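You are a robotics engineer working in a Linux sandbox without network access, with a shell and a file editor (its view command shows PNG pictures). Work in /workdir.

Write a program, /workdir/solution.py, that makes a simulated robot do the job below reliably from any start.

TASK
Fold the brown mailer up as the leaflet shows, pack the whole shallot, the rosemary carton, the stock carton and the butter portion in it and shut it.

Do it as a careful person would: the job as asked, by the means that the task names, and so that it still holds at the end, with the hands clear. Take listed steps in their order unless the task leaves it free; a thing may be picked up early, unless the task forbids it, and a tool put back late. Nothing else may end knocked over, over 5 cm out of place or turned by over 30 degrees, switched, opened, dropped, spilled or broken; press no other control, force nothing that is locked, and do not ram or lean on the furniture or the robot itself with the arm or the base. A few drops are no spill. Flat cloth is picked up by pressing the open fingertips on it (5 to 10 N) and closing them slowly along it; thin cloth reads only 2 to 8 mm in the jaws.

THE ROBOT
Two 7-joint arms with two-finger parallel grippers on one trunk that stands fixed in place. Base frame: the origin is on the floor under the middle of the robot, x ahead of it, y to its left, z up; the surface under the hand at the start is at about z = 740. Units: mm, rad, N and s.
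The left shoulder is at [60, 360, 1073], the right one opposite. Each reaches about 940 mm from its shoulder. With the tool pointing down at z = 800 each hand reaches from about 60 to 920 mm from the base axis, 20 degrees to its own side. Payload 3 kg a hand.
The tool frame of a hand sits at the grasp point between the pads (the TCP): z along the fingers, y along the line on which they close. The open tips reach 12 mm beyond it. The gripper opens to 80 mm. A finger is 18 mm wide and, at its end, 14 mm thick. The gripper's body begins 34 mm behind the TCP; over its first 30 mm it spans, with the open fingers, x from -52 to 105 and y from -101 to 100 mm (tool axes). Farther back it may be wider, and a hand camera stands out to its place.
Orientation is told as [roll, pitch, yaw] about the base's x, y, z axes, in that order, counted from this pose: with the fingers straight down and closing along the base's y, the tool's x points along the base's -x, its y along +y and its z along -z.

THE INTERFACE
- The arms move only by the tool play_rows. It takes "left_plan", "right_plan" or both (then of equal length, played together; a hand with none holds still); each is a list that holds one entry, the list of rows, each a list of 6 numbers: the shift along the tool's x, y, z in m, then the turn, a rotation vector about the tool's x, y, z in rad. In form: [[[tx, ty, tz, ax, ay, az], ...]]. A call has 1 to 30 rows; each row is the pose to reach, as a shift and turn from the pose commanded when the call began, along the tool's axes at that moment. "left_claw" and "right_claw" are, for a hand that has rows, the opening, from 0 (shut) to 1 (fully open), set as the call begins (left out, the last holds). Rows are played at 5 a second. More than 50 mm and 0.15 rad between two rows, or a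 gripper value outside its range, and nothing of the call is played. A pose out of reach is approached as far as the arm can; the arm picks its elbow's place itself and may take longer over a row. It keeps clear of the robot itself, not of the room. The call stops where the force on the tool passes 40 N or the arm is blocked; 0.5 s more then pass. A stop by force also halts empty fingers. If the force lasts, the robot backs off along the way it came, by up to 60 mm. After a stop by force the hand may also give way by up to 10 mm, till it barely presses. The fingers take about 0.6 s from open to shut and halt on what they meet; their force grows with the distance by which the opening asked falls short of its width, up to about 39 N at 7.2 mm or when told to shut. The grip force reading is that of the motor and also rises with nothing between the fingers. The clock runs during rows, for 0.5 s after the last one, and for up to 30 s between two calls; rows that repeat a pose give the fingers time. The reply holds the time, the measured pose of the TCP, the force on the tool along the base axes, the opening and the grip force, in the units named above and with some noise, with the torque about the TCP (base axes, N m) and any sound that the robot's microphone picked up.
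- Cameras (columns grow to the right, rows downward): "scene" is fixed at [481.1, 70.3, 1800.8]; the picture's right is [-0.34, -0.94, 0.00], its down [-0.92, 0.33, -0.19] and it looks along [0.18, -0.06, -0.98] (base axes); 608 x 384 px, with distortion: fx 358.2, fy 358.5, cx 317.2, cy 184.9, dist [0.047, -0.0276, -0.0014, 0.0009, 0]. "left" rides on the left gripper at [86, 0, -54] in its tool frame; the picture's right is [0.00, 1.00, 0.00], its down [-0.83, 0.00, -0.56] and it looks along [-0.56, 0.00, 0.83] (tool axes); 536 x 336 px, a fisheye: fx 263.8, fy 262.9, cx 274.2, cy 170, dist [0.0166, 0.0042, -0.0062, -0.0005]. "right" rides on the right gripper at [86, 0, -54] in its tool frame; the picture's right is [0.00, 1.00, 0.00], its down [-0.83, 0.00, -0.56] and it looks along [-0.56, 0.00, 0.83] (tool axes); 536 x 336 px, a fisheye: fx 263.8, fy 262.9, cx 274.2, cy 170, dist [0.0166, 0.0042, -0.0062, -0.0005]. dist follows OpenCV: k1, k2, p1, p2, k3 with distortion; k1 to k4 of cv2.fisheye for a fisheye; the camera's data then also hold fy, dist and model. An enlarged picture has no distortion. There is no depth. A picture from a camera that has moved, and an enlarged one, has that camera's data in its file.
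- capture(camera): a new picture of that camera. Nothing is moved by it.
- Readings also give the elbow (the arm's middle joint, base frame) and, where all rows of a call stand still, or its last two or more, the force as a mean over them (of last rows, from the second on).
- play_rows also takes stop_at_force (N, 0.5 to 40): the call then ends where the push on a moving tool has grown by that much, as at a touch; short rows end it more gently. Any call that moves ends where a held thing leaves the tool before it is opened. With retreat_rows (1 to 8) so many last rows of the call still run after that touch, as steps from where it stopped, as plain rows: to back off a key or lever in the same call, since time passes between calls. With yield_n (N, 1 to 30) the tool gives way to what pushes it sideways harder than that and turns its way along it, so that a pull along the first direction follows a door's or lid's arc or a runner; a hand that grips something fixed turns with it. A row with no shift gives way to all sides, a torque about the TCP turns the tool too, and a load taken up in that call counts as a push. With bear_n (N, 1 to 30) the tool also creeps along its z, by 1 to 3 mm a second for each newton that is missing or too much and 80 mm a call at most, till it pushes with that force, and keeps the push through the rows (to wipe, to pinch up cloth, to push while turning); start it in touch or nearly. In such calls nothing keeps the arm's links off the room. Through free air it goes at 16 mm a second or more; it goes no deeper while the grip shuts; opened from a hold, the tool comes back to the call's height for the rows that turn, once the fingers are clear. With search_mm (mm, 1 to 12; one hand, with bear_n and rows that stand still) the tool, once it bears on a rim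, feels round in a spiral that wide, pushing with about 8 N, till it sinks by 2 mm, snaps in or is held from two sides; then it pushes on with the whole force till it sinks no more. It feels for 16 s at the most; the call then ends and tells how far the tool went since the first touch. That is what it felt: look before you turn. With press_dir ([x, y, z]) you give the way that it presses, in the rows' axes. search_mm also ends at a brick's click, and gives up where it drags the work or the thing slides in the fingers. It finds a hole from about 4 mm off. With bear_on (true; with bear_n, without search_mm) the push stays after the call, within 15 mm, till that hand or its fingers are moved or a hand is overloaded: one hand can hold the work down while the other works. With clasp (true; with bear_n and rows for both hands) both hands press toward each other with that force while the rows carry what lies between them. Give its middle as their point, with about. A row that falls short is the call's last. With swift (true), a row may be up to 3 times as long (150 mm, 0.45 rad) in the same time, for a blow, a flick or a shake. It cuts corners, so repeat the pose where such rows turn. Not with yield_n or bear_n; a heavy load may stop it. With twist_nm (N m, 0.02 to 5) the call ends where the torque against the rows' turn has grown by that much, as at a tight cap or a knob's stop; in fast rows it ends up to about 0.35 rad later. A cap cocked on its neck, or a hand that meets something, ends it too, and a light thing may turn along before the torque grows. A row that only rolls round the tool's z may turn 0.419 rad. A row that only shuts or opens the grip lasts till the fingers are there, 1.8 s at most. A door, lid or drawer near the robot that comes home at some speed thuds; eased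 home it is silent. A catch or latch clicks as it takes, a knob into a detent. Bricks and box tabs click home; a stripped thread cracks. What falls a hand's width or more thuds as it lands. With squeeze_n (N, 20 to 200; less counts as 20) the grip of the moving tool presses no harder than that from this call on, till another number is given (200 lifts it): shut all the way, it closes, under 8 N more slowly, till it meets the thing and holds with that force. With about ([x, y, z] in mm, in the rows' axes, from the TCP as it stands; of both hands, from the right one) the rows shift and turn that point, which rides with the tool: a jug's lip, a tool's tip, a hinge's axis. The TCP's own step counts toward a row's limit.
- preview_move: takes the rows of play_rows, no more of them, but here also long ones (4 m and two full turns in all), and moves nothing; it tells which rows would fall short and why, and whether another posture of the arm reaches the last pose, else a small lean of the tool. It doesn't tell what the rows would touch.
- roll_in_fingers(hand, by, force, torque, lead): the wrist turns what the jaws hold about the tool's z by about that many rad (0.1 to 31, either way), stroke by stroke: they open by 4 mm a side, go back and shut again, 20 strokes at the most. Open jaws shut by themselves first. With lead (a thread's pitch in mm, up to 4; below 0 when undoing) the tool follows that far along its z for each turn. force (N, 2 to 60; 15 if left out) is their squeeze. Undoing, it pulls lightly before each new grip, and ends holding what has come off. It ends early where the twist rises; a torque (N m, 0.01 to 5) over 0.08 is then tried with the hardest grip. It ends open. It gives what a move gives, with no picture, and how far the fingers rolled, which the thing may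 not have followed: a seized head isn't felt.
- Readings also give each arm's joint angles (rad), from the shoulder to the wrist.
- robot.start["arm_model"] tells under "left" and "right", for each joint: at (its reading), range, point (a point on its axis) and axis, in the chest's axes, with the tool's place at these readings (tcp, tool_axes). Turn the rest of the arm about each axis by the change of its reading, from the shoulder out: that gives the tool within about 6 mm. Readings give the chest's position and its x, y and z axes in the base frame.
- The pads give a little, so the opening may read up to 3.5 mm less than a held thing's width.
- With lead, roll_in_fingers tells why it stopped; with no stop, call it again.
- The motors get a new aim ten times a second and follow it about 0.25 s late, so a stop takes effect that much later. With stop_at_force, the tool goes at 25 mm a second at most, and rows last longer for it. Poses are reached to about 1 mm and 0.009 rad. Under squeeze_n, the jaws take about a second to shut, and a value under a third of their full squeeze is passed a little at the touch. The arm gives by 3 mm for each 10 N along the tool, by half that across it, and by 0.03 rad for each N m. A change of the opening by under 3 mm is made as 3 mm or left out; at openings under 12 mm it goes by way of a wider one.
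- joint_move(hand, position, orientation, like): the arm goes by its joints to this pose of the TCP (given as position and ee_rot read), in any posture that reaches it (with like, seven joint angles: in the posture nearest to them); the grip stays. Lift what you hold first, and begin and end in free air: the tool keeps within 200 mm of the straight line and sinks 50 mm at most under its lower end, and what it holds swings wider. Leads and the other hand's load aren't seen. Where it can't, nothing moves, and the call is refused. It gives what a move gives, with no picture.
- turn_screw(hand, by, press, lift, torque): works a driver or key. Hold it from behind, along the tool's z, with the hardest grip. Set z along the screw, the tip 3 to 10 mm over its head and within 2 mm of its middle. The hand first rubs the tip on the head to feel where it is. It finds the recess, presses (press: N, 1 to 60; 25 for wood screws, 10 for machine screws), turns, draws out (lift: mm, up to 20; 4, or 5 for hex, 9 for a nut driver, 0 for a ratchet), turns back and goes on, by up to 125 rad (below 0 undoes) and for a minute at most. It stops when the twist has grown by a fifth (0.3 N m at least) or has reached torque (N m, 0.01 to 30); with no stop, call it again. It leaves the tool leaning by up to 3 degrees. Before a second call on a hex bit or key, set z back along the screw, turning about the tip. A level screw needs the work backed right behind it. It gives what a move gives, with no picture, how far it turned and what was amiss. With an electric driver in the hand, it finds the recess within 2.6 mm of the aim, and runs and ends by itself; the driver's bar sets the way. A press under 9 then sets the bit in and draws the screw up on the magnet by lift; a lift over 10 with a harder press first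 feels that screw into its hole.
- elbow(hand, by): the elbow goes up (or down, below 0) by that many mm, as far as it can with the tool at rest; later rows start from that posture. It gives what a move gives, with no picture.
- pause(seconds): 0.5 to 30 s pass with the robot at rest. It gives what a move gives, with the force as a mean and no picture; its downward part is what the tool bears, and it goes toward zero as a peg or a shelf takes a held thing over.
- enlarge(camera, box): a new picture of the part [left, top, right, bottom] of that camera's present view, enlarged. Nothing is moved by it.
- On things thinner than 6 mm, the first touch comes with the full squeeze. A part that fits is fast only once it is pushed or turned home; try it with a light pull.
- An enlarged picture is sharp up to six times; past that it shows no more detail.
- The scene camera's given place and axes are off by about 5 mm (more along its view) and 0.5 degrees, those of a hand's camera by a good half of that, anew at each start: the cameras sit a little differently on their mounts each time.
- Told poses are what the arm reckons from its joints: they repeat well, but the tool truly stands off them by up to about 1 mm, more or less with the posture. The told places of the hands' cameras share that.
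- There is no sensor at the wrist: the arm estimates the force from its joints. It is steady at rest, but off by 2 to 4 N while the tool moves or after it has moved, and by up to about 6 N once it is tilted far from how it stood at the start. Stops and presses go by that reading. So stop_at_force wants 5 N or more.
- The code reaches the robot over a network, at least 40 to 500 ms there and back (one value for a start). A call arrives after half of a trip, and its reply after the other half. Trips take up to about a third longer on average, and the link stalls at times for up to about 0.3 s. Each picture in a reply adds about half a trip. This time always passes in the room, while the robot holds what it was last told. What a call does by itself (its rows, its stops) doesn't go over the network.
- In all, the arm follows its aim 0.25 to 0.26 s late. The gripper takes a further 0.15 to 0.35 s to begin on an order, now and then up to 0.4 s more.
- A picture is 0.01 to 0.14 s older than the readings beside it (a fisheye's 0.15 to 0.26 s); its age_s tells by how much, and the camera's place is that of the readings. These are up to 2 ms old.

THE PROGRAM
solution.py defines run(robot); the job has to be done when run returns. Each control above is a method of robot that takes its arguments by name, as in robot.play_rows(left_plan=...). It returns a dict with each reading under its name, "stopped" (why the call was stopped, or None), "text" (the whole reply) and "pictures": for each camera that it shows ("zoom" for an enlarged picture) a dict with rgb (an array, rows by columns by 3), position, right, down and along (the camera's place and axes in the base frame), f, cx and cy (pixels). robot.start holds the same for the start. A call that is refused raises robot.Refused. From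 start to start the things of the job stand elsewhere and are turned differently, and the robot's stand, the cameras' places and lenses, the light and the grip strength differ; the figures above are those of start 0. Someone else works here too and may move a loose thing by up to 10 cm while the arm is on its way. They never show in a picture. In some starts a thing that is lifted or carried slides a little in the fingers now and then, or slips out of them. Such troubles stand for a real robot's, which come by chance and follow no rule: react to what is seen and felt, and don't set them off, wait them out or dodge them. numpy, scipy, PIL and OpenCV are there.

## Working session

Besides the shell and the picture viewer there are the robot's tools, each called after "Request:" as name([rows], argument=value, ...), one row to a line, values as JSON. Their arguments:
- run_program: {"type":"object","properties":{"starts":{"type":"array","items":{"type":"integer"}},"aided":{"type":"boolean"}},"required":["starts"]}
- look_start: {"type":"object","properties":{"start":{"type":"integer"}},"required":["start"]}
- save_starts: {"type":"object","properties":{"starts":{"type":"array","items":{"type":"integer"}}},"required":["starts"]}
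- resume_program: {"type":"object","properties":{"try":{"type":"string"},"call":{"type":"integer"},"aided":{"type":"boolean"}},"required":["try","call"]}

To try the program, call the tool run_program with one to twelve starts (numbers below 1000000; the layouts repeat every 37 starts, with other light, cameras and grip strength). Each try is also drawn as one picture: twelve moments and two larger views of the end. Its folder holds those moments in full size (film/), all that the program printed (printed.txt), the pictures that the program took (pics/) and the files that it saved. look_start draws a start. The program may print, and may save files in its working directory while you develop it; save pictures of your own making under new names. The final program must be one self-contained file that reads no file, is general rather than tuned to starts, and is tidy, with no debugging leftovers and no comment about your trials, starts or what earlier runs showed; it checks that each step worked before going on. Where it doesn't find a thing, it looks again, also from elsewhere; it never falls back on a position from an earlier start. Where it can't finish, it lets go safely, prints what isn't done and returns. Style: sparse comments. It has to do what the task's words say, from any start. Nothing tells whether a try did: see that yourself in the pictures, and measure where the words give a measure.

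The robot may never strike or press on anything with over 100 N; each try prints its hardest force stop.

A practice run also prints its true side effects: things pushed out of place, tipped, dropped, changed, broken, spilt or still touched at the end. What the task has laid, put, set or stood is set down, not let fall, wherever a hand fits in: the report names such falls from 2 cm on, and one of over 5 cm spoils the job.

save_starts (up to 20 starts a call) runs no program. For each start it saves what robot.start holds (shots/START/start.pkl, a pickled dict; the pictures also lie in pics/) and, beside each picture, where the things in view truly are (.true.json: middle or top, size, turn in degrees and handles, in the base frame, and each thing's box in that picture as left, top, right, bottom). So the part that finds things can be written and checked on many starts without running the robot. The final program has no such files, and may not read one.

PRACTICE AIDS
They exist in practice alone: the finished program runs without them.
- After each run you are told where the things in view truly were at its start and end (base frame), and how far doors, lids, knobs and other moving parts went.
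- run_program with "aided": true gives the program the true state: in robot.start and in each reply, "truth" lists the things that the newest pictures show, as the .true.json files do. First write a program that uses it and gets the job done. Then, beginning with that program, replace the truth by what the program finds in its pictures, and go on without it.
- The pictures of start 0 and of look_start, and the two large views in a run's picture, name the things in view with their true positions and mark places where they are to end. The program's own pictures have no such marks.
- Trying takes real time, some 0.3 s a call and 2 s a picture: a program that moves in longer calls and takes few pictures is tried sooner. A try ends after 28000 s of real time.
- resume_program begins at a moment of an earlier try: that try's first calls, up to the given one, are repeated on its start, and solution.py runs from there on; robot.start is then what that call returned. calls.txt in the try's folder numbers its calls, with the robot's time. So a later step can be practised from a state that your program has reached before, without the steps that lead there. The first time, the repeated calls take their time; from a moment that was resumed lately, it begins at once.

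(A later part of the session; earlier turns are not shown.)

Request:
run_program(starts=[0,1,2,3,4,5,6,7,8,9,11,14], aided=true)

```text
start 0: the program ran to its end; ended at 15 s after 11 calls; force stops 0; side effects: none; picture: runs/073_start0/film.png
truly, at the start (base frame, mm): brown mailer middle [540.0, 45.0, 742.0], turned 157.0 degrees; whole shallot middle [436.0, 274.0, 755.0], turned -157.0 degrees; brown mailer inside top [539.0, 41.0, 743.0], turned 157.0 degrees; rosemary carton middle [722.0, 196.0, 751.0], turned 0.0 degrees; stock carton middle [484.0, -410.0, 751.0], turned -32.0 degrees; butter portion middle [678.0, -366.0, 751.0], turned 178.0 degrees; brown mailer left lid wing middle [575.0, -187.0, 742.0], turned to 0.0 degrees (shut 90.0, open 0.0); brown mailer tuck flap middle [427.0, -227.0, 742.0], turned to 0.0 degrees (shut 90.0, open 0.0); brown mailer lid middle [464.0, -139.0, 742.0], turned to -0.0 degrees (shut 90.0, open 0.0); brown mailer front wall middle [579.0, 138.0, 742.0], turned to -0.0 degrees (shut 90.0, open 0.0); brown mailer left back ear middle [628.0, -99.0, 742.0], turned to -0.0 degrees (shut 90.0, open 0.0); brown mailer right front ear middle [453.0, 189.0, 742.0], turned to -0.0 degrees (shut 90.0, open 0.0); brown mailer back wall middle [502.0, -48.0, 742.0], turned to 0.0 degrees (shut 90.0, open 0.0); brown mailer left front ear middle [704.0, 85.0, 742.0], turned to -0.0 degrees (shut 90.0, open 0.0); brown mailer right lid wing middle [352.0, -95.0, 742.0], turned to 0.0 degrees (shut 90.0, open 0.0); decaf pod middle [482.0, 520.0, 762.0], turned 60.0 degrees
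truly, at the end (base frame, mm): brown mailer middle [540.0, 45.0, 742.0], turned 157.0 degrees; whole shallot middle [436.0, 274.0, 755.0], turned -157.0 degrees; brown mailer inside top [539.0, 41.0, 743.0], turned 157.0 degrees; rosemary carton middle [722.0, 196.0, 751.0], turned 0.0 degrees; stock carton middle [484.0, -410.0, 751.0], turned -32.0 degrees; butter portion middle [678.0, -366.0, 751.0], turned 178.0 degrees; brown mailer left lid wing middle [575.0, -187.0, 742.0], turned to 0.0 degrees (shut 90.0, open 0.0); brown mailer front wall middle [579.0, 138.0, 742.0], turned to -0.0 degrees (shut 90.0, open 0.0); brown mailer left back ear middle [628.0, -99.0, 742.0], turned to -0.0 degrees (shut 90.0, open 0.0); brown mailer left front ear middle [704.0, 85.0, 742.0], turned to -0.0 degrees (shut 90.0, open 0.0); brown mailer right front ear middle [453.0, 189.0, 742.0], turned to -0.0 degrees (shut 90.0, open 0.0); brown mailer lid middle [464.0, -139.0, 742.0], turned to -0.0 degrees (shut 90.0, open 0.0); brown mailer tuck flap middle [427.0, -227.0, 742.0], turned to 0.0 degrees (shut 90.0, open 0.0); brown mailer left inner wall middle [733.0, -35.0, 742.0], turned to -0.0 degrees (shut 90.0, open 0.0); brown mailer left wall top middle [702.0, -22.0, 742.0], turned to -0.0 degrees (shut 90.0, open 0.0); brown mailer left outer wall middle [670.0, -9.0, 742.0], turned to 0.0 degrees (shut 90.0, open 0.0)
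truly, parts that move: brown mailer left lid wing turns from 90 (shut) to 0 (open) degrees: 0 at the start, 0 to 0 on the way, 0 at the end; brown mailer tuck flap turns from 90 (shut) to 0 (open) degrees: 0 at the start, 0 to 0 on the way, 0 at the end; brown mailer lid turns from 90 (shut) to 0 (open) degrees: -0 at the start, -0 to -0 on the way, -0 at the end; brown mailer front wall turns from 90 (shut) to 0 (open) degrees: -0 at the start, -0 to -0 on the way, -0 at the end; brown mailer left back ear turns from 90 (shut) to 0 (open) degrees: -0 at the start, -0 to -0 on the way, -0 at the end; brown mailer right front ear turns from 90 (shut) to 0 (open) degrees: -0 at the start, -0 to -0 on the way, -0 at the end; brown mailer back wall turns from 90 (shut) to 0 (open) degrees: 0 at the start, 0 to 0 on the way, 0 at the end; brown mailer left front ear turns from 90 (shut) to 0 (open) degrees: -0 at the start, -0 to -0 on the way, -0 at the end

start 1: the program ran to its end; ended at 12 s after 11 calls; force stops 0; side effects: none; picture: runs/073_start1/film.png
truly, at the start (base frame, mm): brown mailer middle [496.0, 154.0, 742.0], turned -120.0 degrees; whole shallot middle [331.0, 360.0, 755.0], turned -51.0 degrees; brown mailer inside top [499.0, 152.0, 743.0], turned -120.0 degrees; rosemary carton middle [703.0, 419.0, 751.0], turned -87.0 degrees; stock carton middle [458.0, -288.0, 751.0], turned 17.0 degrees; butter portion middle [640.0, -271.0, 751.0], turned 4.0 degrees; brown mailer left inner wall middle [601.0, 335.0, 742.0], turned to -0.0 degrees (shut 90.0, open 0.0); brown mailer left wall top middle [583.0, 305.0, 742.0], turned to -0.0 degrees (shut 90.0, open 0.0); brown mailer left front ear middle [478.0, 321.0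, 742.0], turned to -0.0 degrees (shut 90.0, open 0.0); brown mailer left outer wall middle [566.0, 275.0, 742.0], turned to 0.0 degrees (shut 90.0, open 0.0); brown mailer left back ear middle [650.0, 222.0, 742.0], turned to -0.0 degrees (shut 90.0, open 0.0); brown mailer front wall middle [409.0, 204.0, 742.0], turned to -0.0 degrees (shut 90.0, open 0.0); brown mailer right lid wing middle [609.0, -51.0, 742.0], turned to 0.0 degrees (shut 90.0, open 0.0); brown mailer tuck flap middle [751.0, 6.0, 742.0], turned to 0.0 degrees (shut 90.0, open 0.0); brown mailer back wall middle [583.0, 103.0, 742.0], turned to 0.0 degrees (shut 90.0, open 0.0); decaf pod middle [432.0, 620.0, 762.0], turned 60.0 degrees
truly, at the end (base frame, mm): brown mailer middle [496.0, 154.0, 742.0], turned -120.0 degrees; whole shallot middle [331.0, 360.0, 755.0], turned -51.0 degrees; brown mailer inside top [499.0, 152.0, 743.0], turned -120.0 degrees; rosemary carton middle [703.0, 419.0, 751.0], turned -87.0 degrees; stock carton middle [458.0, -288.0, 751.0], turned 17.0 degrees; butter portion middle [640.0, -271.0, 751.0], turned 4.0 degrees; brown mailer left back ear middle [650.0, 222.0, 742.0], turned to -0.0 degrees (shut 90.0, open 0.0); brown mailer left outer wall middle [566.0, 275.0, 742.0], turned to 0.0 degrees (shut 90.0, open 0.0); brown mailer left wall top middle [583.0, 305.0, 742.0], turned to -0.0 degrees (shut 90.0, open 0.0); brown mailer left inner wall middle [601.0, 335.0, 742.0], turned to -0.0 degrees (shut 90.0, open 0.0); brown mailer left lid wing middle [730.0, 157.0, 742.0], turned to 0.0 degrees (shut 90.0, open 0.0); brown mailer back wall middle [583.0, 103.0, 742.0], turned to 0.0 degrees (shut 90.0, open 0.0); brown mailer lid middle [668.0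, 54.0, 742.0], turned to -0.0 degrees (shut 90.0, open 0.0); brown mailer right lid wing middle [609.0, -51.0, 742.0], turned to 0.0 degrees (shut 90.0, open 0.0); brown mailer left front ear middle [478.0, 321.0, 742.0], turned to -0.0 degrees (shut 90.0, open 0.0); purple basil seedling middle [550.0, -470.0, 791.0], turned -90.0 degrees
truly, parts that move: brown mailer left inner wall turns from 90 (shut) to 0 (open) degrees: -0 at the start, -0 to -0 on the way, -0 at the end; brown mailer left wall top turns from 90 (shut) to 0 (open) degrees: -0 at the start, -0 to -0 on the way, -0 at the end; brown mailer left front ear turns from 90 (shut) to 0 (open) degrees: -0 at the start, -0 to -0 on the way, -0 at the end; brown mailer left outer wall turns from 90 (shut) to 0 (open) degrees: 0 at the start, 0 to 0 on the way, 0 at the end; brown mailer left back ear turns from 90 (shut) to 0 (open) degrees: -0 at the start, -0 to -0 on the way, -0 at the end; brown mailer front wall turns from 90 (shut) to 0 (open) degrees: -0 at the start, -0 to -0 on the way, -0 at the end; brown mailer right lid wing turns from 90 (shut) to 0 (open) degrees: 0 at the start, 0 to 0 on the way, 0 at the end; brown mailer tuck flap turns from 90 (shut) to 0 (open) degrees: 0 at the start, 0 to 0 on the way, 0 at the end

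start 2: the program ran to its end; ended at 10 s after 11 calls; force stops 0; side effects: none; picture: runs/073_start2/film.png
truly, at the start (base frame, mm): brown mailer middle [454.0, -10.0, 742.0], turned -111.0 degrees; whole shallot middle [430.0, 252.0, 755.0], turned -5.0 degrees; brown mailer inside top [458.0, -12.0, 743.0], turned -111.0 degrees; rosemary carton middle [629.0, 366.0, 751.0], turned 141.0 degrees; stock carton middle [574.0, -332.0, 751.0], turned -78.0 degrees; butter portion middle [371.0, -479.0, 751.0], turned 121.0 degrees; brown mailer left inner wall middle [531.0, 184.0, 742.0], turned to -0.0 degrees (shut 90.0, open 0.0); brown mailer left wall top middle [518.0, 152.0, 742.0], turned to -0.0 degrees (shut 90.0, open 0.0); brown mailer left back ear middle [596.0, 80.0, 742.0], turned to -0.0 degrees (shut 90.0, open 0.0); brown mailer right back ear middle [497.0, -173.0, 742.0], turned to -0.0 degrees (shut 90.0, open 0.0); brown mailer right lid wing middle [598.0, -196.0, 742.0], turned to 0.0 degrees (shut 90.0, open 0.0); brown mailer left outer wall middle [505.0, 120.0, 742.0], turned to 0.0 degrees (shut 90.0, open 0.0); brown mailer right inner wall middle [378.0, -205.0, 742.0], turned to -0.0 degrees (shut 90.0, open 0.0); brown mailer left lid wing middle [686.0, 29.0, 742.0], turned to 0.0 degrees (shut 90.0, open 0.0); brown mailer right wall top middle [391.0, -173.0, 742.0], turned to -0.0 degrees (shut 90.0, open 0.0); brown mailer right outer wall middle [404.0, -141.0, 742.0], turned to 0.0 degrees (shut 90.0, open 0.0)
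truly, at the end (base frame, mm): brown mailer middle [454.0, -10.0, 742.0], turned -111.0 degrees; whole shallot middle [430.0, 252.0, 755.0], turned -5.0 degrees; brown mailer inside top [458.0, -12.0, 743.0], turned -111.0 degrees; rosemary carton middle [629.0, 366.0, 751.0], turned 141.0 degrees; stock carton middle [574.0, -332.0, 751.0], turned -78.0 degrees; butter portion middle [371.0, -479.0, 751.0], turned 121.0 degrees; brown mailer right lid wing middle [598.0, -196.0, 742.0], turned to 0.0 degrees (shut 90.0, open 0.0); brown mailer left inner wall middle [531.0, 184.0, 742.0], turned to -0.0 degrees (shut 90.0, open 0.0); brown mailer tuck flap middle [729.0, -118.0, 742.0], turned to 0.0 degrees (shut 90.0, open 0.0); brown mailer left wall top middle [518.0, 152.0, 742.0], turned to -0.0 degrees (shut 90.0, open 0.0); brown mailer lid middle [640.0, -83.0, 742.0], turned to -0.0 degrees (shut 90.0, open 0.0); brown mailer right back ear middle [497.0, -173.0, 742.0], turned to -0.0 degrees (shut 90.0, open 0.0); brown mailer left back ear middle [596.0, 80.0, 742.0], turned to -0.0 degrees (shut 90.0, open 0.0); brown mailer left outer wall middle [505.0, 120.0, 742.0], turned to 0.0 degrees (shut 90.0, open 0.0); brown mailer back wall middle [548.0, -47.0, 742.0], turned to 0.0 degrees (shut 90.0, open 0.0); brown mailer left lid wing middle [686.0, 29.0, 742.0], turned to 0.0 degrees (shut 90.0, open 0.0)
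truly, parts that move: brown mailer left inner wall turns from 90 (shut) to 0 (open) degrees: -0 at the start, -0 to -0 on the way, -0 at the end; brown mailer left wall top turns from 90 (shut) to 0 (open) degrees: -0 at the start, -0 to -0 on the way, -0 at the end; brown mailer left back ear turns from 90 (shut) to 0 (open) degrees: -0 at the start, -0 to -0 on the way, -0 at the end; brown mailer right back ear turns from 90 (shut) to 0 (open) degrees: -0 at the start, -0 to -0 on the way, -0 at the end; brown mailer right lid wing turns from 90 (shut) to 0 (open) degrees: 0 at the start, 0 to 0 on the way, 0 at the end; brown mailer left outer wall turns from 90 (shut) to 0 (open) degrees: 0 at the start, 0 to 0 on the way, 0 at the end; brown mailer right inner wall turns from 90 (shut) to 0 (open) degrees: -0 at the start, -0 to -0 on the way, -0 at the end; brown mailer left lid wing turns from 90 (shut) to 0 (open) degrees: 0 at the start, 0 to 0 on the way, 0 at the end

start 3: the program ran to its end; ended at 12 s after 11 calls; force stops 0; side effects: none; picture: runs/073_start3/film.png
truly, at the start (base frame, mm): brown mailer middle [413.0, -94.0, 741.0], turned -76.0 degrees; whole shallot middle [450.0, 390.0, 755.0], turned 126.0 degrees; brown mailer inside top [417.0, -93.0, 743.0], turned -76.0 degrees; rosemary carton middle [673.0, 286.0, 751.0], turned -140.0 degrees; stock carton middle [358.0, -385.0, 751.0], turned -173.0 degrees; butter portion middle [736.0, -320.0, 751.0], turned -29.0 degrees; brown mailer right inner wall middle [465.0, -296.0, 741.0], turned to 0.0 degrees (shut 90.0, open 0.0); brown mailer right back ear middle [543.0, -201.0, 741.0], turned to 0.0 degrees (shut 90.0, open 0.0); brown mailer right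 wall top middle [456.0, -263.0, 741.0], turned to 0.0 degrees (shut 90.0, open 0.0); brown mailer right lid wing middle [638.0, -161.0, 741.0], turned to 0.0 degrees (shut 90.0, open 0.0); brown mailer right outer wall middle [448.0, -229.0, 741.0], turned to 0.0 degrees (shut 90.0, open 0.0); brown mailer left lid wing middle [579.0, 73.0, 741.0], turned to 0.0 degrees (shut 90.0, open 0.0); brown mailer left back ear middle [476.0, 63.0, 741.0], turned to 0.0 degrees (shut 90.0, open 0.0); brown mailer right front ear middle [351.0, -250.0, 741.0], turned to -0.0 degrees (shut 90.0, open 0.0); purple basil seedling middle [550.0, -620.0, 791.0], turned -90.0 degrees; brown mailer back wall middle [511.0, -69.0, 741.0], turned to -0.0 degrees (shut 90.0, open 0.0)
truly, at the end (base frame, mm): brown mailer middle [413.0, -94.0, 741.0], turned -76.0 degrees; whole shallot middle [450.0, 390.0, 755.0], turned 126.0 degrees; brown mailer inside top [417.0, -93.0, 743.0], turned -76.0 degrees; rosemary carton middle [673.0, 286.0, 751.0], turned -140.0 degrees; stock carton middle [358.0, -385.0, 751.0], turned -173.0 degrees; butter portion middle [736.0, -320.0, 751.0], turned -29.0 degrees; brown mailer right lid wing middle [638.0, -161.0, 741.0], turned to 0.0 degrees (shut 90.0, open 0.0); brown mailer right back ear middle [543.0, -201.0, 741.0], turned to 0.0 degrees (shut 90.0, open 0.0); brown mailer left lid wing middle [579.0, 73.0, 741.0], turned to 0.0 degrees (shut 90.0, open 0.0); brown mailer right wall top middle [456.0, -263.0, 741.0], turned to 0.0 degrees (shut 90.0, open 0.0); brown mailer right inner wall middle [465.0, -296.0, 741.0], turned to 0.0 degrees (shut 90.0, open 0.0); brown mailer lid middle [606.0, -44.0, 741.0], turned to -0.0 degrees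 (shut 90.0, open 0.0); brown mailer right outer wall middle [448.0, -229.0, 741.0], turned to 0.0 degrees (shut 90.0, open 0.0); brown mailer back wall middle [511.0, -69.0, 741.0], turned to -0.0 degrees (shut 90.0, open 0.0); brown mailer tuck flap middle [699.0, -21.0, 741.0], turned to -0.0 degrees (shut 90.0, open 0.0); brown mailer left back ear middle [476.0, 63.0, 741.0], turned to 0.0 degrees (shut 90.0, open 0.0)
truly, parts that move: brown mailer right inner wall turns from 90 (shut) to 0 (open) degrees: 0 at the start, 0 to 0 on the way, 0 at the end; brown mailer right back ear turns from 90 (shut) to 0 (open) degrees: 0 at the start, 0 to 0 on the way, 0 at the end; brown mailer right wall top turns from 90 (shut) to 0 (open) degrees: 0 at the start, 0 to 0 on the way, 0 at the end; brown mailer right lid wing turns from 90 (shut) to 0 (open) degrees: 0 at the start, 0 to 0 on the way, 0 at the end; brown mailer right outer wall turns from 90 (shut) to 0 (open) degrees: 0 at the start, 0 to 0 on the way, 0 at the end; brown mailer left lid wing turns from 90 (shut) to 0 (open) degrees: 0 at the start, 0 to 0 on the way, 0 at the end; brown mailer left back ear turns from 90 (shut) to 0 (open) degrees: 0 at the start, 0 to 0 on the way, 0 at the end; brown mailer right front ear turns from 90 (shut) to 0 (open) degrees: -0 at the start, -0 to -0 on the way, -0 at the end

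start 4: the program ran to its end; ended at 11 s after 11 calls; force stops 0; side effects: none; picture: runs/073_start4/film.png
truly, at the start (base frame, mm): brown mailer middle [421.0, -80.0, 742.0], turned -77.0 degrees; whole shallot middle [297.0, 252.0, 755.0], turned 99.0 degrees; brown mailer inside top [425.0, -79.0, 743.0], turned -77.0 degrees; rosemary carton middle [579.0, 259.0, 751.0], turned 64.0 degrees; stock carton middle [351.0, -477.0, 751.0], turned 61.0 degrees; butter portion middle [484.0, -396.0, 751.0], turned 87.0 degrees; brown mailer left back ear middle [488.0, 75.0, 742.0], turned to -0.0 degrees (shut 90.0, open 0.0); brown mailer left outer wall middle [390.0, 56.0, 742.0], turned to 0.0 degrees (shut 90.0, open 0.0); brown mailer left wall top middle [382.0, 90.0, 742.0], turned to -0.0 degrees (shut 90.0, open 0.0); brown mailer left lid wing middle [591.0, 82.0, 742.0], turned to 0.0 degrees (shut 90.0, open 0.0); brown mailer left inner wall middle [374.0, 124.0, 742.0], turned to -0.0 degrees (shut 90.0, open 0.0); brown mailer right inner wall middle [468.0, -284.0, 742.0], turned to -0.0 degrees (shut 90.0, open 0.0); brown mailer back wall middle [519.0, -58.0, 742.0], turned to 0.0 degrees (shut 90.0, open 0.0); brown mailer right wall top middle [460.0, -251.0, 742.0], turned to -0.0 degrees (shut 90.0, open 0.0); brown mailer right outer wall middle [452.0, -217.0, 742.0], turned to 0.0 degrees (shut 90.0, open 0.0); brown mailer right front ear middle [355.0, -235.0, 742.0], turned to -0.0 degrees (shut 90.0, open 0.0)
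truly, at the end (base frame, mm): brown mailer middle [421.0, -80.0, 742.0], turned -77.0 degrees; whole shallot middle [297.0, 252.0, 755.0], turned 99.0 degrees; brown mailer inside top [425.0, -79.0, 743.0], turned -77.0 degrees; rosemary carton middle [579.0, 259.0, 751.0], turned 64.0 degrees; stock carton middle [351.0, -477.0, 751.0], turned 61.0 degrees; butter portion middle [484.0, -396.0, 751.0], turned 87.0 degrees; brown mailer right lid wing middle [644.0, -153.0, 742.0], turned to 0.0 degrees (shut 90.0, open 0.0); brown mailer right back ear middle [548.0, -191.0, 742.0], turned to -0.0 degrees (shut 90.0, open 0.0); brown mailer left lid wing middle [591.0, 82.0, 742.0], turned to 0.0 degrees (shut 90.0, open 0.0); brown mailer right inner wall middle [468.0, -284.0, 742.0], turned to -0.0 degrees (shut 90.0, open 0.0); brown mailer right wall top middle [460.0, -251.0, 742.0], turned to -0.0 degrees (shut 90.0, open 0.0); brown mailer right outer wall middle [452.0, -217.0, 742.0], turned to 0.0 degrees (shut 90.0, open 0.0); brown mailer lid middle [616.0, -36.0, 742.0], turned to -0.0 degrees (shut 90.0, open 0.0); brown mailer back wall middle [519.0, -58.0, 742.0], turned to 0.0 degrees (shut 90.0, open 0.0); brown mailer left back ear middle [488.0, 75.0, 742.0], turned to -0.0 degrees (shut 90.0, open 0.0); brown mailer tuck flap middle [708.0, -14.0, 742.0], turned to 0.0 degrees (shut 90.0, open 0.0)
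truly, parts that move: brown mailer left back ear turns from 90 (shut) to 0 (open) degrees: -0 at the start, -0 to -0 on the way, -0 at the end; brown mailer left outer wall turns from 90 (shut) to 0 (open) degrees: 0 at the start, 0 to 0 on the way, 0 at the end; brown mailer left wall top turns from 90 (shut) to 0 (open) degrees: -0 at the start, -0 to -0 on the way, -0 at the end; brown mailer left lid wing turns from 90 (shut) to 0 (open) degrees: 0 at the start, 0 to 0 on the way, 0 at the end; brown mailer left inner wall turns from 90 (shut) to 0 (open) degrees: -0 at the start, -0 to -0 on the way, -0 at the end; brown mailer right inner wall turns from 90 (shut) to 0 (open) degrees: -0 at the start, -0 to -0 on the way, -0 at the end; brown mailer back wall turns from 90 (shut) to 0 (open) degrees: 0 at the start, 0 to 0 on the way, 0 at the end; brown mailer right wall top turns from 90 (shut) to 0 (open) degrees: -0 at the start, -0 to -0 on the way, -0 at the end

start 5: the program ran to its end; ended at 14 s after 11 calls; force stops 0; side effects: none; picture: runs/073_start5/film.png
truly, at the start (base frame, mm): brown mailer middle [613.0, 9.0, 742.0], turned -172.0 degrees; whole shallot middle [640.0, 304.0, 755.0], turned -166.0 degrees; brown mailer inside top [614.0, 5.0, 743.0], turned -172.0 degrees; rosemary carton middle [480.0, 249.0, 751.0], turned -50.0 degrees; stock carton middle [588.0, -419.0, 751.0], turned 68.0 degrees; butter portion middle [448.0, -336.0, 751.0], turned 58.0 degrees; brown mailer right lid wing middle [523.0, -208.0, 742.0], turned to 0.0 degrees (shut 90.0, open 0.0); brown mailer front wall middle [599.0, 108.0, 742.0], turned to -0.0 degrees (shut 90.0, open 0.0); brown mailer lid middle [642.0,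 -189.0, 742.0], turned to -0.0 degrees (shut 90.0, open 0.0); brown mailer tuck flap middle [655.0, -283.0, 742.0], turned to 0.0 degrees (shut 90.0, open 0.0); brown mailer left front ear middle [734.0, 126.0, 742.0], turned to -0.0 degrees (shut 90.0, open 0.0); brown mailer right back ear middle [493.0, -109.0, 742.0], turned to -0.0 degrees (shut 90.0, open 0.0); brown mailer right front ear middle [465.0, 88.0, 742.0], turned to -0.0 degrees (shut 90.0, open 0.0); brown mailer back wall middle [628.0, -91.0, 742.0], turned to 0.0 degrees (shut 90.0, open 0.0); brown mailer left outer wall middle [752.0, 29.0, 742.0], turned to 0.0 degrees (shut 90.0, open 0.0); brown mailer right outer wall middle [475.0, -11.0, 742.0], turned to 0.0 degrees (shut 90.0, open 0.0)
truly, at the end (base frame, mm): brown mailer middle [613.0, 9.0, 742.0], turned -172.0 degrees; whole shallot middle [640.0, 304.0, 755.0], turned -166.0 degrees; brown mailer inside top [614.0, 5.0, 743.0], turned -172.0 degrees; rosemary carton middle [480.0, 249.0, 751.0], turned -50.0 degrees; stock carton middle [588.0, -419.0, 751.0], turned 68.0 degrees; butter portion middle [448.0, -336.0, 751.0], turned 58.0 degrees; brown mailer lid middle [642.0, -189.0, 742.0], turned to -0.0 degrees (shut 90.0, open 0.0); brown mailer tuck flap middle [655.0, -283.0, 742.0], turned to 0.0 degrees (shut 90.0, open 0.0); brown mailer right lid wing middle [523.0, -208.0, 742.0], turned to 0.0 degrees (shut 90.0, open 0.0); brown mailer front wall middle [599.0, 108.0, 742.0], turned to -0.0 degrees (shut 90.0, open 0.0); brown mailer left lid wing middle [761.0, -173.0, 742.0], turned to 0.0 degrees (shut 90.0, open 0.0); brown mailer back wall middle [628.0, -91.0, 742.0], turned to 0.0 degrees (shut 90.0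, open 0.0); brown mailer left front ear middle [734.0, 126.0, 742.0], turned to -0.0 degrees (shut 90.0, open 0.0); brown mailer right back ear middle [493.0, -109.0, 742.0], turned to -0.0 degrees (shut 90.0, open 0.0); brown mailer left back ear middle [762.0, -70.0, 742.0], turned to -0.0 degrees (shut 90.0, open 0.0); brown mailer right front ear middle [465.0, 88.0, 742.0], turned to -0.0 degrees (shut 90.0, open 0.0)
truly, parts that move: brown mailer right lid wing turns from 90 (shut) to 0 (open) degrees: 0 at the start, 0 to 0 on the way, 0 at the end; brown mailer front wall turns from 90 (shut) to 0 (open) degrees: -0 at the start, -0 to -0 on the way, -0 at the end; brown mailer lid turns from 90 (shut) to 0 (open) degrees: -0 at the start, -0 to -0 on the way, -0 at the end; brown mailer tuck flap turns from 90 (shut) to 0 (open) degrees: 0 at the start, 0 to 0 on the way, 0 at the end; brown mailer left front ear turns from 90 (shut) to 0 (open) degrees: -0 at the start, -0 to -0 on the way, -0 at the end; brown mailer right back ear turns from 90 (shut) to 0 (open) degrees: -0 at the start, -0 to -0 on the way, -0 at the end; brown mailer right front ear turns from 90 (shut) to 0 (open) degrees: -0 at the start, -0 to -0 on the way, -0 at the end; brown mailer back wall turns from 90 (shut) to 0 (open) degrees: 0 at the start, 0 to 0 on the way, 0 at the end

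start 6: the program ran to its end; ended at 10 s after 11 calls; force stops 0; side effects: none; picture: runs/073_start6/film.png
truly, at the start (base frame, mm): brown mailer middle [585.0, 38.0, 742.0], turned 168.0 degrees; whole shallot middle [519.0, 366.0, 755.0], turned -156.0 degrees; brown mailer inside top [584.0, 34.0, 743.0], turned 168.0 degrees; rosemary carton middle [735.0, 368.0, 751.0], turned -27.0 degrees; stock carton middle [450.0, -368.0, 751.0], turned 53.0 degrees; butter portion middle [570.0, -366.0, 751.0], turned -47.0 degrees; brown mailer tuck flap middle [523.0, -250.0, 742.0], turned to 0.0 degrees (shut 90.0, open 0.0); brown mailer lid middle [543.0, -157.0, 742.0], turned to -0.0 degrees (shut 90.0, open 0.0); brown mailer front wall middle [606.0, 136.0, 742.0], turned to -0.0 degrees (shut 90.0, open 0.0); brown mailer right front ear middle [473.0, 164.0, 742.0], turned to -0.0 degrees (shut 90.0, open 0.0); brown mailer left lid wing middle [661.0, -184.0, 742.0], turned to -0.0 degrees (shut 90.0, open 0.0); rosemary seedling middle [555.0, -520.0, 791.0], turned -90.0 degrees; purple basil seedling middle [650.0, -520.0, 791.0], turned -90.0 degrees; brown mailer right lid wing middle [425.0, -134.0, 742.0], turned to -0.0 degrees (shut 90.0, open 0.0); golden thyme seedling middle [460.0, -520.0, 791.0], turned -90.0 degrees; brown mailer right outer wall middle [448.0, 67.0, 742.0], turned to -0.0 degrees (shut 90.0, open 0.0)
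truly, at the end (base frame, mm): brown mailer middle [585.0, 38.0, 742.0], turned 168.0 degrees; whole shallot middle [519.0, 366.0, 755.0], turned -156.0 degrees; brown mailer inside top [584.0, 34.0, 743.0], turned 168.0 degrees; rosemary carton middle [735.0, 368.0, 751.0], turned -27.0 degrees; stock carton middle [450.0, -368.0, 751.0], turned 53.0 degrees; butter portion middle [570.0, -366.0, 751.0], turned -47.0 degrees; brown mailer left lid wing middle [661.0, -184.0, 742.0], turned to -0.0 degrees (shut 90.0, open 0.0); brown mailer front wall middle [606.0, 136.0, 742.0], turned to -0.0 degrees (shut 90.0, open 0.0); brown mailer tuck flap middle [523.0, -250.0, 742.0], turned to 0.0 degrees (shut 90.0, open 0.0); brown mailer lid middle [543.0, -157.0, 742.0], turned to -0.0 degrees (shut 90.0, open 0.0); brown mailer left back ear middle [697.0, -87.0, 742.0], turned to -0.0 degrees (shut 90.0, open 0.0); brown mailer left front ear middle [739.0, 107.0, 742.0], turned to -0.0 degrees (shut 90.0, open 0.0); brown mailer right front ear middle [473.0, 164.0, 742.0], turned to -0.0 degrees (shut 90.0, open 0.0); brown mailer back wall middle [564.0, -60.0, 742.0], turned to -0.0 degrees (shut 90.0, open 0.0); brown mailer left outer wall middle [722.0, 9.0, 742.0], turned to -0.0 degrees (shut 90.0, open 0.0); brown mailer right lid wing middle [425.0, -134.0, 742.0], turned to -0.0 degrees (shut 90.0, open 0.0)
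truly, parts that move: brown mailer tuck flap turns from 90 (shut) to 0 (open) degrees: 0 at the start, 0 to 0 on the way, 0 at the end; brown mailer lid turns from 90 (shut) to 0 (open) degrees: -0 at the start, -0 to -0 on the way, -0 at the end; brown mailer front wall turns from 90 (shut) to 0 (open) degrees: -0 at the start, -0 to -0 on the way, -0 at the end; brown mailer right front ear turns from 90 (shut) to 0 (open) degrees: -0 at the start, -0 to -0 on the way, -0 at the end; brown mailer left lid wing turns from 90 (shut) to 0 (open) degrees: -0 at the start, -0 to -0 on the way, -0 at the end; brown mailer right lid wing turns from 90 (shut) to 0 (open) degrees: -0 at the start, -0 to -0 on the way, -0 at the end; brown mailer right outer wall turns from 90 (shut) to 0 (open) degrees: -0 at the start, -0 to -0 on the way, -0 at the end; brown mailer back wall turns from 90 (shut) to 0 (open) degrees: -0 at the start, -0 to -0 on the way, -0 at the end

start 7: the program ran to its end; ended at 11 s after 11 calls; force stops 0; side effects: none; picture: runs/073_start7/film.png
truly, at the start (base frame, mm): brown mailer middle [510.0, 35.0, 742.0], turned 164.0 degrees; whole shallot middle [355.0, 424.0, 755.0], turned -44.0 degrees; brown mailer inside top [509.0, 31.0, 743.0], turned 164.0 degrees; rosemary carton middle [453.0, 410.0, 751.0], turned -78.0 degrees; stock carton middle [329.0, -306.0, 751.0], turned 145.0 degrees; butter portion middle [455.0, -345.0, 751.0], turned -26.0 degrees; brown mailer left lid wing middle [572.0, -191.0, 742.0], turned to 0.0 degrees (shut 90.0, open 0.0); brown mailer lid middle [456.0, -157.0, 742.0], turned to -0.0 degrees (shut 90.0, open 0.0); brown mailer left back ear middle [614.0, -97.0,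 742.0], turned to -0.0 degrees (shut 90.0, open 0.0); brown mailer back wall middle [483.0, -62.0, 742.0], turned to 0.0 degrees (shut 90.0, open 0.0); brown mailer tuck flap middle [430.0, -249.0, 742.0], turned to 0.0 degrees (shut 90.0, open 0.0); brown mailer left outer wall middle [645.0, -3.0, 742.0], turned to 0.0 degrees (shut 90.0, open 0.0); brown mailer left wall top middle [679.0, -13.0, 742.0], turned to -0.0 degrees (shut 90.0, open 0.0); brown mailer right lid wing middle [339.0, -126.0, 742.0], turned to 0.0 degrees (shut 90.0, open 0.0); brown mailer left inner wall middle [712.0, -22.0, 742.0], turned to -0.0 degrees (shut 90.0, open 0.0); brown mailer right back ear middle [352.0, -23.0, 742.0], turned to -0.0 degrees (shut 90.0, open 0.0)
truly, at the end (base frame, mm): brown mailer middle [510.0, 35.0, 742.0], turned 164.0 degrees; whole shallot middle [355.0, 424.0, 755.0], turned -44.0 degrees; brown mailer inside top [509.0, 31.0, 743.0], turned 164.0 degrees; rosemary carton middle [453.0, 410.0, 751.0], turned -78.0 degrees; stock carton middle [329.0, -306.0, 751.0], turned 145.0 degrees; butter portion middle [455.0, -345.0, 751.0], turned -26.0 degrees; brown mailer left lid wing middle [572.0, -191.0, 742.0], turned to 0.0 degrees (shut 90.0, open 0.0); brown mailer left back ear middle [614.0, -97.0, 742.0], turned to -0.0 degrees (shut 90.0, open 0.0); brown mailer left front ear middle [668.0, 94.0, 742.0], turned to -0.0 degrees (shut 90.0, open 0.0); brown mailer front wall middle [538.0, 132.0, 742.0], turned to -0.0 degrees (shut 90.0, open 0.0); brown mailer lid middle [456.0, -157.0, 742.0], turned to -0.0 degrees (shut 90.0, open 0.0); brown mailer tuck flap middle [430.0, -249.0, 742.0], turned to 0.0 degrees (shut 90.0, open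 0.0); brown mailer left inner wall middle [712.0, -22.0, 742.0], turned to -0.0 degrees (shut 90.0, open 0.0); leaflet middle [901.0, -92.0, 873.0], turned -103.0 degrees; brown mailer left wall top middle [679.0, -13.0, 742.0], turned to -0.0 degrees (shut 90.0, open 0.0); brown mailer left outer wall middle [645.0, -3.0, 742.0], turned to 0.0 degrees (shut 90.0, open 0.0)
truly, parts that move: brown mailer left lid wing turns from 90 (shut) to 0 (open) degrees: 0 at the start, 0 to 0 on the way, 0 at the end; brown mailer lid turns from 90 (shut) to 0 (open) degrees: -0 at the start, -0 to -0 on the way, -0 at the end; brown mailer left back ear turns from 90 (shut) to 0 (open) degrees: -0 at the start, -0 to -0 on the way, -0 at the end; brown mailer back wall turns from 90 (shut) to 0 (open) degrees: 0 at the start, 0 to 0 on the way, 0 at the end; brown mailer tuck flap turns from 90 (shut) to 0 (open) degrees: 0 at the start, 0 to 0 on the way, 0 at the end; brown mailer left outer wall turns from 90 (shut) to 0 (open) degrees: 0 at the start, 0 to 0 on the way, 0 at the end; brown mailer left wall top turns from 90 (shut) to 0 (open) degrees: -0 at the start, -0 to -0 on the way, -0 at the end; brown mailer right lid wing turns from 90 (shut) to 0 (open) degrees: 0 at the start, 0 to 0 on the way, 0 at the end

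start 8: the program ran to its end; ended at 11 s after 11 calls; force stops 0; side effects: none; picture: runs/073_start8/film.png
truly, at the start (base frame, mm): brown mailer middle [420.0, -164.0, 741.0], turned -108.0 degrees; whole shallot middle [311.0, 133.0, 755.0], turned 95.0 degrees; brown mailer inside top [424.0, -165.0, 743.0], turned -108.0 degrees; rosemary carton middle [469.0, 188.0, 751.0], turned 104.0 degrees; stock carton middle [452.0, -484.0, 751.0], turned -112.0 degrees; butter portion middle [350.0, -475.0, 751.0], turned 18.0 degrees; brown mailer left outer wall middle [463.0, -31.0, 741.0], turned to 0.0 degrees (shut 90.0, open 0.0); brown mailer left wall top middle [473.0, 2.0, 741.0], turned to 0.0 degrees (shut 90.0, open 0.0); brown mailer left inner wall middle [484.0, 35.0, 741.0], turned to 0.0 degrees (shut 90.0, open 0.0); brown mailer left back ear middle [556.0, -65.0, 741.0], turned to 0.0 degrees (shut 90.0, open 0.0); brown mailer left front ear middle [367.0, -4.0, 741.0], turned to -0.0 degrees (shut 90.0, open 0.0); brown mailer right back ear middle [473.0, -324.0, 741.0], turned to 0.0 degrees (shut 90.0, open 0.0); brown mailer right lid wing middle [575.0, -340.0, 741.0], turned to 0.0 degrees (shut 90.0, open 0.0); brown mailer back wall middle [516.0, -195.0, 741.0], turned to -0.0 degrees (shut 90.0, open 0.0); brown mailer right inner wall middle [356.0, -363.0, 741.0], turned to 0.0 degrees (shut 90.0, open 0.0); brown mailer left lid wing middle [649.0, -111.0, 741.0], turned to 0.0 degrees (shut 90.0, open 0.0)
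truly, at the end (base frame, mm): brown mailer middle [420.0, -164.0, 741.0], turned -108.0 degrees; whole shallot middle [311.0, 133.0, 755.0], turned 95.0 degrees; brown mailer inside top [424.0, -165.0, 743.0], turned -108.0 degrees; rosemary carton middle [469.0, 188.0, 751.0], turned 104.0 degrees; stock carton middle [452.0, -484.0, 751.0], turned -112.0 degrees; butter portion middle [350.0, -475.0, 751.0], turned 18.0 degrees; brown mailer lid middle [610.0, -225.0, 741.0], turned to -0.0 degrees (shut 90.0, open 0.0); brown mailer tuck flap middle [701.0, -254.0, 741.0], turned to -0.0 degrees (shut 90.0, open 0.0); brown mailer left lid wing middle [649.0, -111.0, 741.0], turned to 0.0 degrees (shut 90.0, open 0.0); brown mailer right lid wing middle [575.0, -340.0, 741.0], turned to 0.0 degrees (shut 90.0, open 0.0); brown mailer back wall middle [516.0, -195.0, 741.0], turned to -0.0 degrees (shut 90.0, open 0.0); brown mailer left back ear middle [556.0, -65.0, 741.0], turned to 0.0 degrees (shut 90.0, open 0.0); brown mailer right back ear middle [473.0, -324.0, 741.0], turned to 0.0 degrees (shut 90.0, open 0.0); leaflet middle [921.0, -142.0, 873.0], turned -88.0 degrees; brown mailer left inner wall middle [484.0, 35.0, 741.0], turned to 0.0 degrees (shut 90.0, open 0.0); decaf pod middle [432.0, 420.0, 762.0], turned 60.0 degrees
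truly, parts that move: brown mailer left outer wall turns from 90 (shut) to 0 (open) degrees: 0 at the start, 0 to 0 on the way, 0 at the end; brown mailer left wall top turns from 90 (shut) to 0 (open) degrees: 0 at the start, 0 to 0 on the way, 0 at the end; brown mailer left inner wall turns from 90 (shut) to 0 (open) degrees: 0 at the start, 0 to 0 on the way, 0 at the end; brown mailer left back ear turns from 90 (shut) to 0 (open) degrees: 0 at the start, 0 to 0 on the way, 0 at the end; brown mailer left front ear turns from 90 (shut) to 0 (open) degrees: -0 at the start, -0 to -0 on the way, -0 at the end; brown mailer right back ear turns from 90 (shut) to 0 (open) degrees: 0 at the start, 0 to 0 on the way, 0 at the end; brown mailer right lid wing turns from 90 (shut) to 0 (open) degrees: 0 at the start, 0 to 0 on the way, 0 at the end; brown mailer back wall turns from 90 (shut) to 0 (open) degrees: -0 at the start, -0 to -0 on the way, -0 at the end

start 9: the program ran to its end; ended at 10 s after 11 calls; force stops 0; side effects: none; picture: runs/073_start9/film.png
truly, at the start (base frame, mm): brown mailer middle [442.0, 60.0, 742.0], turned -82.0 degrees; whole shallot middle [377.0, 478.0, 755.0], turned 176.0 degrees; brown mailer inside top [446.0, 61.0, 743.0], turned -82.0 degrees; rosemary carton middle [500.0, 442.0, 751.0], turned -42.0 degrees; stock carton middle [456.0, -269.0, 751.0], turned -2.0 degrees; butter portion middle [503.0, -428.0, 751.0], turned 120.0 degrees; brown mailer right inner wall middle [470.0, -147.0, 742.0], turned to -0.0 degrees (shut 90.0, open 0.0); brown mailer right wall top middle [465.0, -113.0, 742.0], turned to -0.0 degrees (shut 90.0, open 0.0); brown mailer right outer wall middle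 [461.0, -78.0, 742.0], turned to 0.0 degrees (shut 90.0, open 0.0); brown mailer right back ear middle [558.0, -61.0, 742.0], turned to -0.0 degrees (shut 90.0, open 0.0); brown mailer left back ear middle [522.0, 208.0, 742.0], turned to -0.0 degrees (shut 90.0, open 0.0); brown mailer left inner wall middle [414.0, 268.0, 742.0], turned to -0.0 degrees (shut 90.0, open 0.0); brown mailer left lid wing middle [625.0, 207.0, 742.0], turned to 0.0 degrees (shut 90.0, open 0.0); brown mailer left wall top middle [419.0, 234.0, 742.0], turned to -0.0 degrees (shut 90.0, open 0.0); brown mailer right front ear middle [362.0, -88.0, 742.0], turned to -0.0 degrees (shut 90.0, open 0.0); brown mailer right lid wing middle [657.0, -32.0, 742.0], turned to 0.0 degrees (shut 90.0, open 0.0)
truly, at the end (base frame, mm): brown mailer middle [442.0, 60.0, 742.0], turned -82.0 degrees; whole shallot middle [377.0, 478.0, 755.0], turned 176.0 degrees; brown mailer inside top [446.0, 61.0, 743.0], turned -82.0 degrees; rosemary carton middle [500.0, 442.0, 751.0], turned -42.0 degrees; stock carton middle [456.0, -269.0, 751.0], turned -2.0 degrees; butter portion middle [503.0, -428.0, 751.0], turned 120.0 degrees; brown mailer left lid wing middle [625.0, 207.0, 742.0], turned to 0.0 degrees (shut 90.0, open 0.0); brown mailer left back ear middle [522.0, 208.0, 742.0], turned to -0.0 degrees (shut 90.0, open 0.0); brown mailer lid middle [640.0, 87.0, 742.0], turned to -0.0 degrees (shut 90.0, open 0.0); brown mailer tuck flap middle [734.0, 100.0, 742.0], turned to 0.0 degrees (shut 90.0, open 0.0); brown mailer back wall middle [542.0, 74.0, 742.0], turned to 0.0 degrees (shut 90.0, open 0.0); brown mailer right back ear middle [558.0, -61.0, 742.0], turned to -0.0 degrees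 (shut 90.0, open 0.0); brown mailer right inner wall middle [470.0, -147.0, 742.0], turned to -0.0 degrees (shut 90.0, open 0.0); leaflet middle [900.0, 136.0, 873.0], turned -95.0 degrees; brown mailer right lid wing middle [657.0, -32.0, 742.0], turned to 0.0 degrees (shut 90.0, open 0.0); brown mailer right wall top middle [465.0, -113.0, 742.0], turned to -0.0 degrees (shut 90.0, open 0.0)
truly, parts that move: brown mailer right inner wall turns from 90 (shut) to 0 (open) degrees: -0 at the start, -0 to -0 on the way, -0 at the end; brown mailer right wall top turns from 90 (shut) to 0 (open) degrees: -0 at the start, -0 to -0 on the way, -0 at the end; brown mailer right outer wall turns from 90 (shut) to 0 (open) degrees: 0 at the start, 0 to 0 on the way, 0 at the end; brown mailer right back ear turns from 90 (shut) to 0 (open) degrees: -0 at the start, -0 to -0 on the way, -0 at the end; brown mailer left back ear turns from 90 (shut) to 0 (open) degrees: -0 at the start, -0 to -0 on the way, -0 at the end; brown mailer left inner wall turns from 90 (shut) to 0 (open) degrees: -0 at the start, -0 to -0 on the way, -0 at the end; brown mailer left lid wing turns from 90 (shut) to 0 (open) degrees: 0 at the start, 0 to 0 on the way, 0 at the end; brown mailer left wall top turns from 90 (shut) to 0 (open) degrees: -0 at the start, -0 to -0 on the way, -0 at the end

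start 11: the program ran to its end; ended at 33 s after 19 calls; force stops 0; side effects: none; picture: runs/073_start11/film.png
truly, at the start (base frame, mm): brown mailer middle [527.0, 34.0, 742.0], turned -111.0 degrees; whole shallot middle [382.0, 250.0, 755.0], turned 100.0 degrees; brown mailer inside top [531.0, 32.0, 743.0], turned -111.0 degrees; rosemary carton middle [494.0, 359.0, 751.0], turned 120.0 degrees; stock carton middle [578.0, -329.0, 751.0], turned 87.0 degrees; butter portion middle [369.0, -269.0, 751.0], turned 55.0 degrees; brown mailer left inner wall middle [603.0, 228.0, 742.0], turned to -0.0 degrees (shut 90.0, open 0.0); brown mailer left wall top middle [591.0, 196.0, 742.0], turned to -0.0 degrees (shut 90.0, open 0.0); brown mailer left front ear middle [484.0, 196.0, 742.0], turned to -0.0 degrees (shut 90.0, open 0.0); brown mailer left outer wall middle [578.0, 164.0, 742.0], turned to 0.0 degrees (shut 90.0, open 0.0); decaf pod middle [482.0, 520.0, 762.0], turned 60.0 degrees; brown mailer right lid wing middle [671.0, -152.0, 742.0], turned to 0.0 degrees (shut 90.0, open 0.0); brown mailer right back ear middle [570.0, -129.0, 742.0], turned to -0.0 degrees (shut 90.0, open 0.0); brown mailer left back ear middle [669.0, 124.0, 742.0], turned to -0.0 degrees (shut 90.0, open 0.0); dark roast pod middle [400.0, 520.0, 762.0], turned -40.0 degrees; purple basil seedling middle [600.0, -570.0, 791.0], turned -90.0 degrees
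truly, at the end (base frame, mm): brown mailer middle [527.0, 34.0, 742.0], turned -111.0 degrees; whole shallot middle [382.0, 250.0, 755.0], turned 100.0 degrees; brown mailer inside top [531.0, 32.0, 743.0], turned -111.0 degrees; rosemary carton middle [494.0, 359.0, 751.0], turned 120.0 degrees; stock carton middle [578.0, -329.0, 751.0], turned 87.0 degrees; butter portion middle [369.0, -269.0, 751.0], turned 55.0 degrees; purple basil seedling middle [600.0, -570.0, 791.0], turned -90.0 degrees; rosemary seedling middle [505.0, -570.0, 791.0], turned -90.0 degrees; decaf pod middle [482.0, 520.0, 762.0], turned 60.0 degrees; green tower tier middle [620.0, 615.0, 752.0], turned -93.0 degrees; dark roast pod middle [482.0, 600.0, 762.0], turned 10.0 degrees; golden thyme seedling middle [410.0, -570.0, 791.0], turned -90.0 degrees; planting cup middle [600.0, -670.0, 766.0], turned -90.0 degrees; dark roast pod middle [400.0, 520.0, 762.0], turned -40.0 degrees; brown mailer left inner wall middle [603.0, 228.0, 742.0], turned to -0.0 degrees (shut 90.0, open 0.0); planting cup middle [505.0, -670.0, 766.0], turned -90.0 degrees
truly, parts that move: brown mailer left inner wall turns from 90 (shut) to 0 (open) degrees: -0 at the start, -0 to -0 on the way, -0 at the end; brown mailer left wall top turns from 90 (shut) to 0 (open) degrees: -0 at the start, -0 to -0 on the way, -0 at the end; brown mailer left front ear turns from 90 (shut) to 0 (open) degrees: -0 at the start, -0 to -0 on the way, -0 at the end; brown mailer left outer wall turns from 90 (shut) to 0 (open) degrees: 0 at the start, 0 to 0 on the way, 0 at the end; brown mailer right lid wing turns from 90 (shut) to 0 (open) degrees: 0 at the start, 0 to 0 on the way, 0 at the end; brown mailer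 right back ear turns from 90 (shut) to 0 (open) degrees: -0 at the start, -0 to -0 on the way, -0 at the end; brown mailer left back ear turns from 90 (shut) to 0 (open) degrees: -0 at the start, -0 to -0 on the way, -0 at the end; brown mailer right inner wall turns from 90 (shut) to 0 (open) degrees: -0 at the start, -0 to -0 on the way, -0 at the end

start 14: the program ran to its end; ended at 10 s after 11 calls; force stops 0; side effects: none; picture: runs/073_start14/film.png
truly, at the start (base frame, mm): brown mailer middle [524.0, 27.0, 742.0], turned -34.0 degrees; whole shallot middle [514.0, 466.0, 755.0], turned 119.0 degrees; brown mailer inside top [526.0, 30.0, 743.0], turned -34.0 degrees; rosemary carton middle [400.0, 329.0, 751.0], turned 86.0 degrees; stock carton middle [542.0, -242.0, 751.0], turned 177.0 degrees; butter portion middle [343.0, -152.0, 751.0], turned 111.0 degrees; brown mailer right front ear middle [580.0, -132.0, 742.0], turned to -0.0 degrees (shut 90.0, open 0.0); brown mailer front wall middle [467.0, -56.0, 742.0], turned to -0.0 degrees (shut 90.0, open 0.0); brown mailer right outer wall middle [639.0, -53.0, 742.0], turned to 0.0 degrees (shut 90.0, open 0.0); brown mailer right wall top middle [668.0, -72.0, 742.0], turned to -0.0 degrees (shut 90.0, open 0.0); brown mailer right inner wall middle [696.0, -92.0, 742.0], turned to -0.0 degrees (shut 90.0, open 0.0); brown mailer left lid wing middle [538.0, 261.0, 742.0], turned to 0.0 degrees (shut 90.0, open 0.0); brown mailer left back ear middle [468.0, 185.0, 742.0], turned to -0.0 degrees (shut 90.0, open 0.0); brown mailer right back ear middle [692.0, 31.0, 742.0], turned to -0.0 degrees (shut 90.0, open 0.0); brown mailer left inner wall middle [351.0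, 145.0, 742.0], turned to -0.0 degrees (shut 90.0, open 0.0); brown mailer left wall top middle [380.0, 126.0, 742.0], turned to -0.0 degrees (shut 90.0, open 0.0)
truly, at the end (base frame, mm): brown mailer middle [524.0, 27.0, 742.0], turned -34.0 degrees; whole shallot middle [514.0, 466.0, 755.0], turned 119.0 degrees; brown mailer inside top [526.0, 30.0, 743.0], turned -34.0 degrees; rosemary carton middle [400.0, 329.0, 751.0], turned 86.0 degrees; stock carton middle [542.0, -242.0, 751.0], turned 177.0 degrees; butter portion middle [343.0, -152.0, 751.0], turned 111.0 degrees; brown mailer lid middle [637.0, 191.0, 742.0], turned to -0.0 degrees (shut 90.0, open 0.0); brown mailer tuck flap middle [691.0, 270.0, 742.0], turned to 0.0 degrees (shut 90.0, open 0.0); brown mailer left lid wing middle [538.0, 261.0, 742.0], turned to 0.0 degrees (shut 90.0, open 0.0); brown mailer right front ear middle [580.0, -132.0, 742.0], turned to -0.0 degrees (shut 90.0, open 0.0); brown mailer back wall middle [581.0, 110.0, 742.0], turned to 0.0 degrees (shut 90.0, open 0.0); brown mailer right lid wing middle [737.0, 124.0, 742.0], turned to 0.0 degrees (shut 90.0, open 0.0); brown mailer right inner wall middle [696.0, -92.0, 742.0], turned to -0.0 degrees (shut 90.0, open 0.0); brown mailer right wall top middle [668.0, -72.0, 742.0], turned to -0.0 degrees (shut 90.0, open 0.0); brown mailer right outer wall middle [639.0, -53.0, 742.0], turned to 0.0 degrees (shut 90.0, open 0.0); brown mailer left back ear middle [468.0, 185.0, 742.0], turned to -0.0 degrees (shut 90.0, open 0.0)
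truly, parts that move: brown mailer right front ear turns from 90 (shut) to 0 (open) degrees: -0 at the start, -0 to -0 on the way, -0 at the end; brown mailer front wall turns from 90 (shut) to 0 (open) degrees: -0 at the start, -0 to -0 on the way, -0 at the end; brown mailer right outer wall turns from 90 (shut) to 0 (open) degrees: 0 at the start, 0 to 0 on the way, 0 at the end; brown mailer right wall top turns from 90 (shut) to 0 (open) degrees: -0 at the start, -0 to -0 on the way, -0 at the end; brown mailer right inner wall turns from 90 (shut) to 0 (open) degrees: -0 at the start, -0 to -0 on the way, -0 at the end; brown mailer left lid wing turns from 90 (shut) to 0 (open) degrees: 0 at the start, 0 to 0 on the way, 0 at the end; brown mailer left back ear turns from 90 (shut) to 0 (open) degrees: -0 at the start, -0 to -0 on the way, -0 at the end; brown mailer right back ear turns from 90 (shut) to 0 (open) degrees: -0 at the start, -0 to -0 on the way, -0 at the end
```

```bash
cd /workdir && for d in runs/073*; do echo $d $(grep -v '^\[0 0\] ==' $d/log.txt | cut -c1-120); done; ls -d runs/072*
```

```text
runs/073_start0 [11 13] item shallot (439 276 22) w34 sc1.00 err(2.7 2.2 -1) [11 13] ok cpu4 real26 (540 45 158) err(0.4 0.8 0.2)
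runs/073_start1 [11 11] ok cpu4 real24 (496 153 240) err(0.7 1.1 -0.1)
runs/073_start11 [11 15] item butter None [11 15] item shallot (381 246 102) w34 sc1.00 err(-0.8 -3.6 2) [15 26] item butter None [19 30] ok cpu4 real47 (526 33 249) err(1.2 -0.1 -0.3)
runs/073_start14 [11 10] item shallot (515 462 119) w34 sc1.00 err(0.7 -4.4 -0) [11 10] ok cpu6 real26 (523 27 326) err(-1.3 0.3 0.1)
runs/073_start2 [11 10] item shallot (426 251 -3) w34 sc1.00 err(-3.9 -1.1 2) [11 10] ok cpu5 real25 (454 -12 249) err(1.4 -0.3 -0.1)
runs/073_start3 [11 12] item shallot (454 384 128) w34 sc1.00 err(3.5 -5.7 2) [11 12] ok cpu4 real25 (413 -94 284) err(0.6 0.1 -0.1)
runs/073_start4 [11 10] ok cpu4 real23 (422 -80 283) err(-0.2 0.5 -0.1)
runs/073_start5 [11 13] ok cpu4 real26 (613 8 188) err(-0.3 0.7 -0.0)
runs/073_start6 [11 10] item rosemary (738 369 153) w45 sc1.00 err(3.0 0.8 0) [11 10] item shallot (523 369 25) w34 sc1.00 err(4.3 3.2 1) [11 10] ok cpu5 real23 (586 38 168) err(-0.9 0.1 -0.1)
runs/073_start7 [11 10] ok cpu4 real24 (510 34 164) err(-0.1 1.8 -0.1)
runs/073_start8 [11 10] item shallot (310 130 92) w34 sc1.00 err(-0.8 -3.4 -3) [11 10] ok cpu4 real24 (419 -165 252) err(1.1 -0.6 -0.1)
runs/073_start9 [11 10] item shallot (381 475 -6) w34 sc0.93 err(4.0 -2.5 -2) [11 10] ok cpu6 real25 (442 59 278) err(0.8 -0.1 -0.2)
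runs/072_start10
runs/072_start12
runs/072_start13
runs/072_start15
runs/072_start20
runs/072_start31
runs/072_start32
runs/072_start33
```

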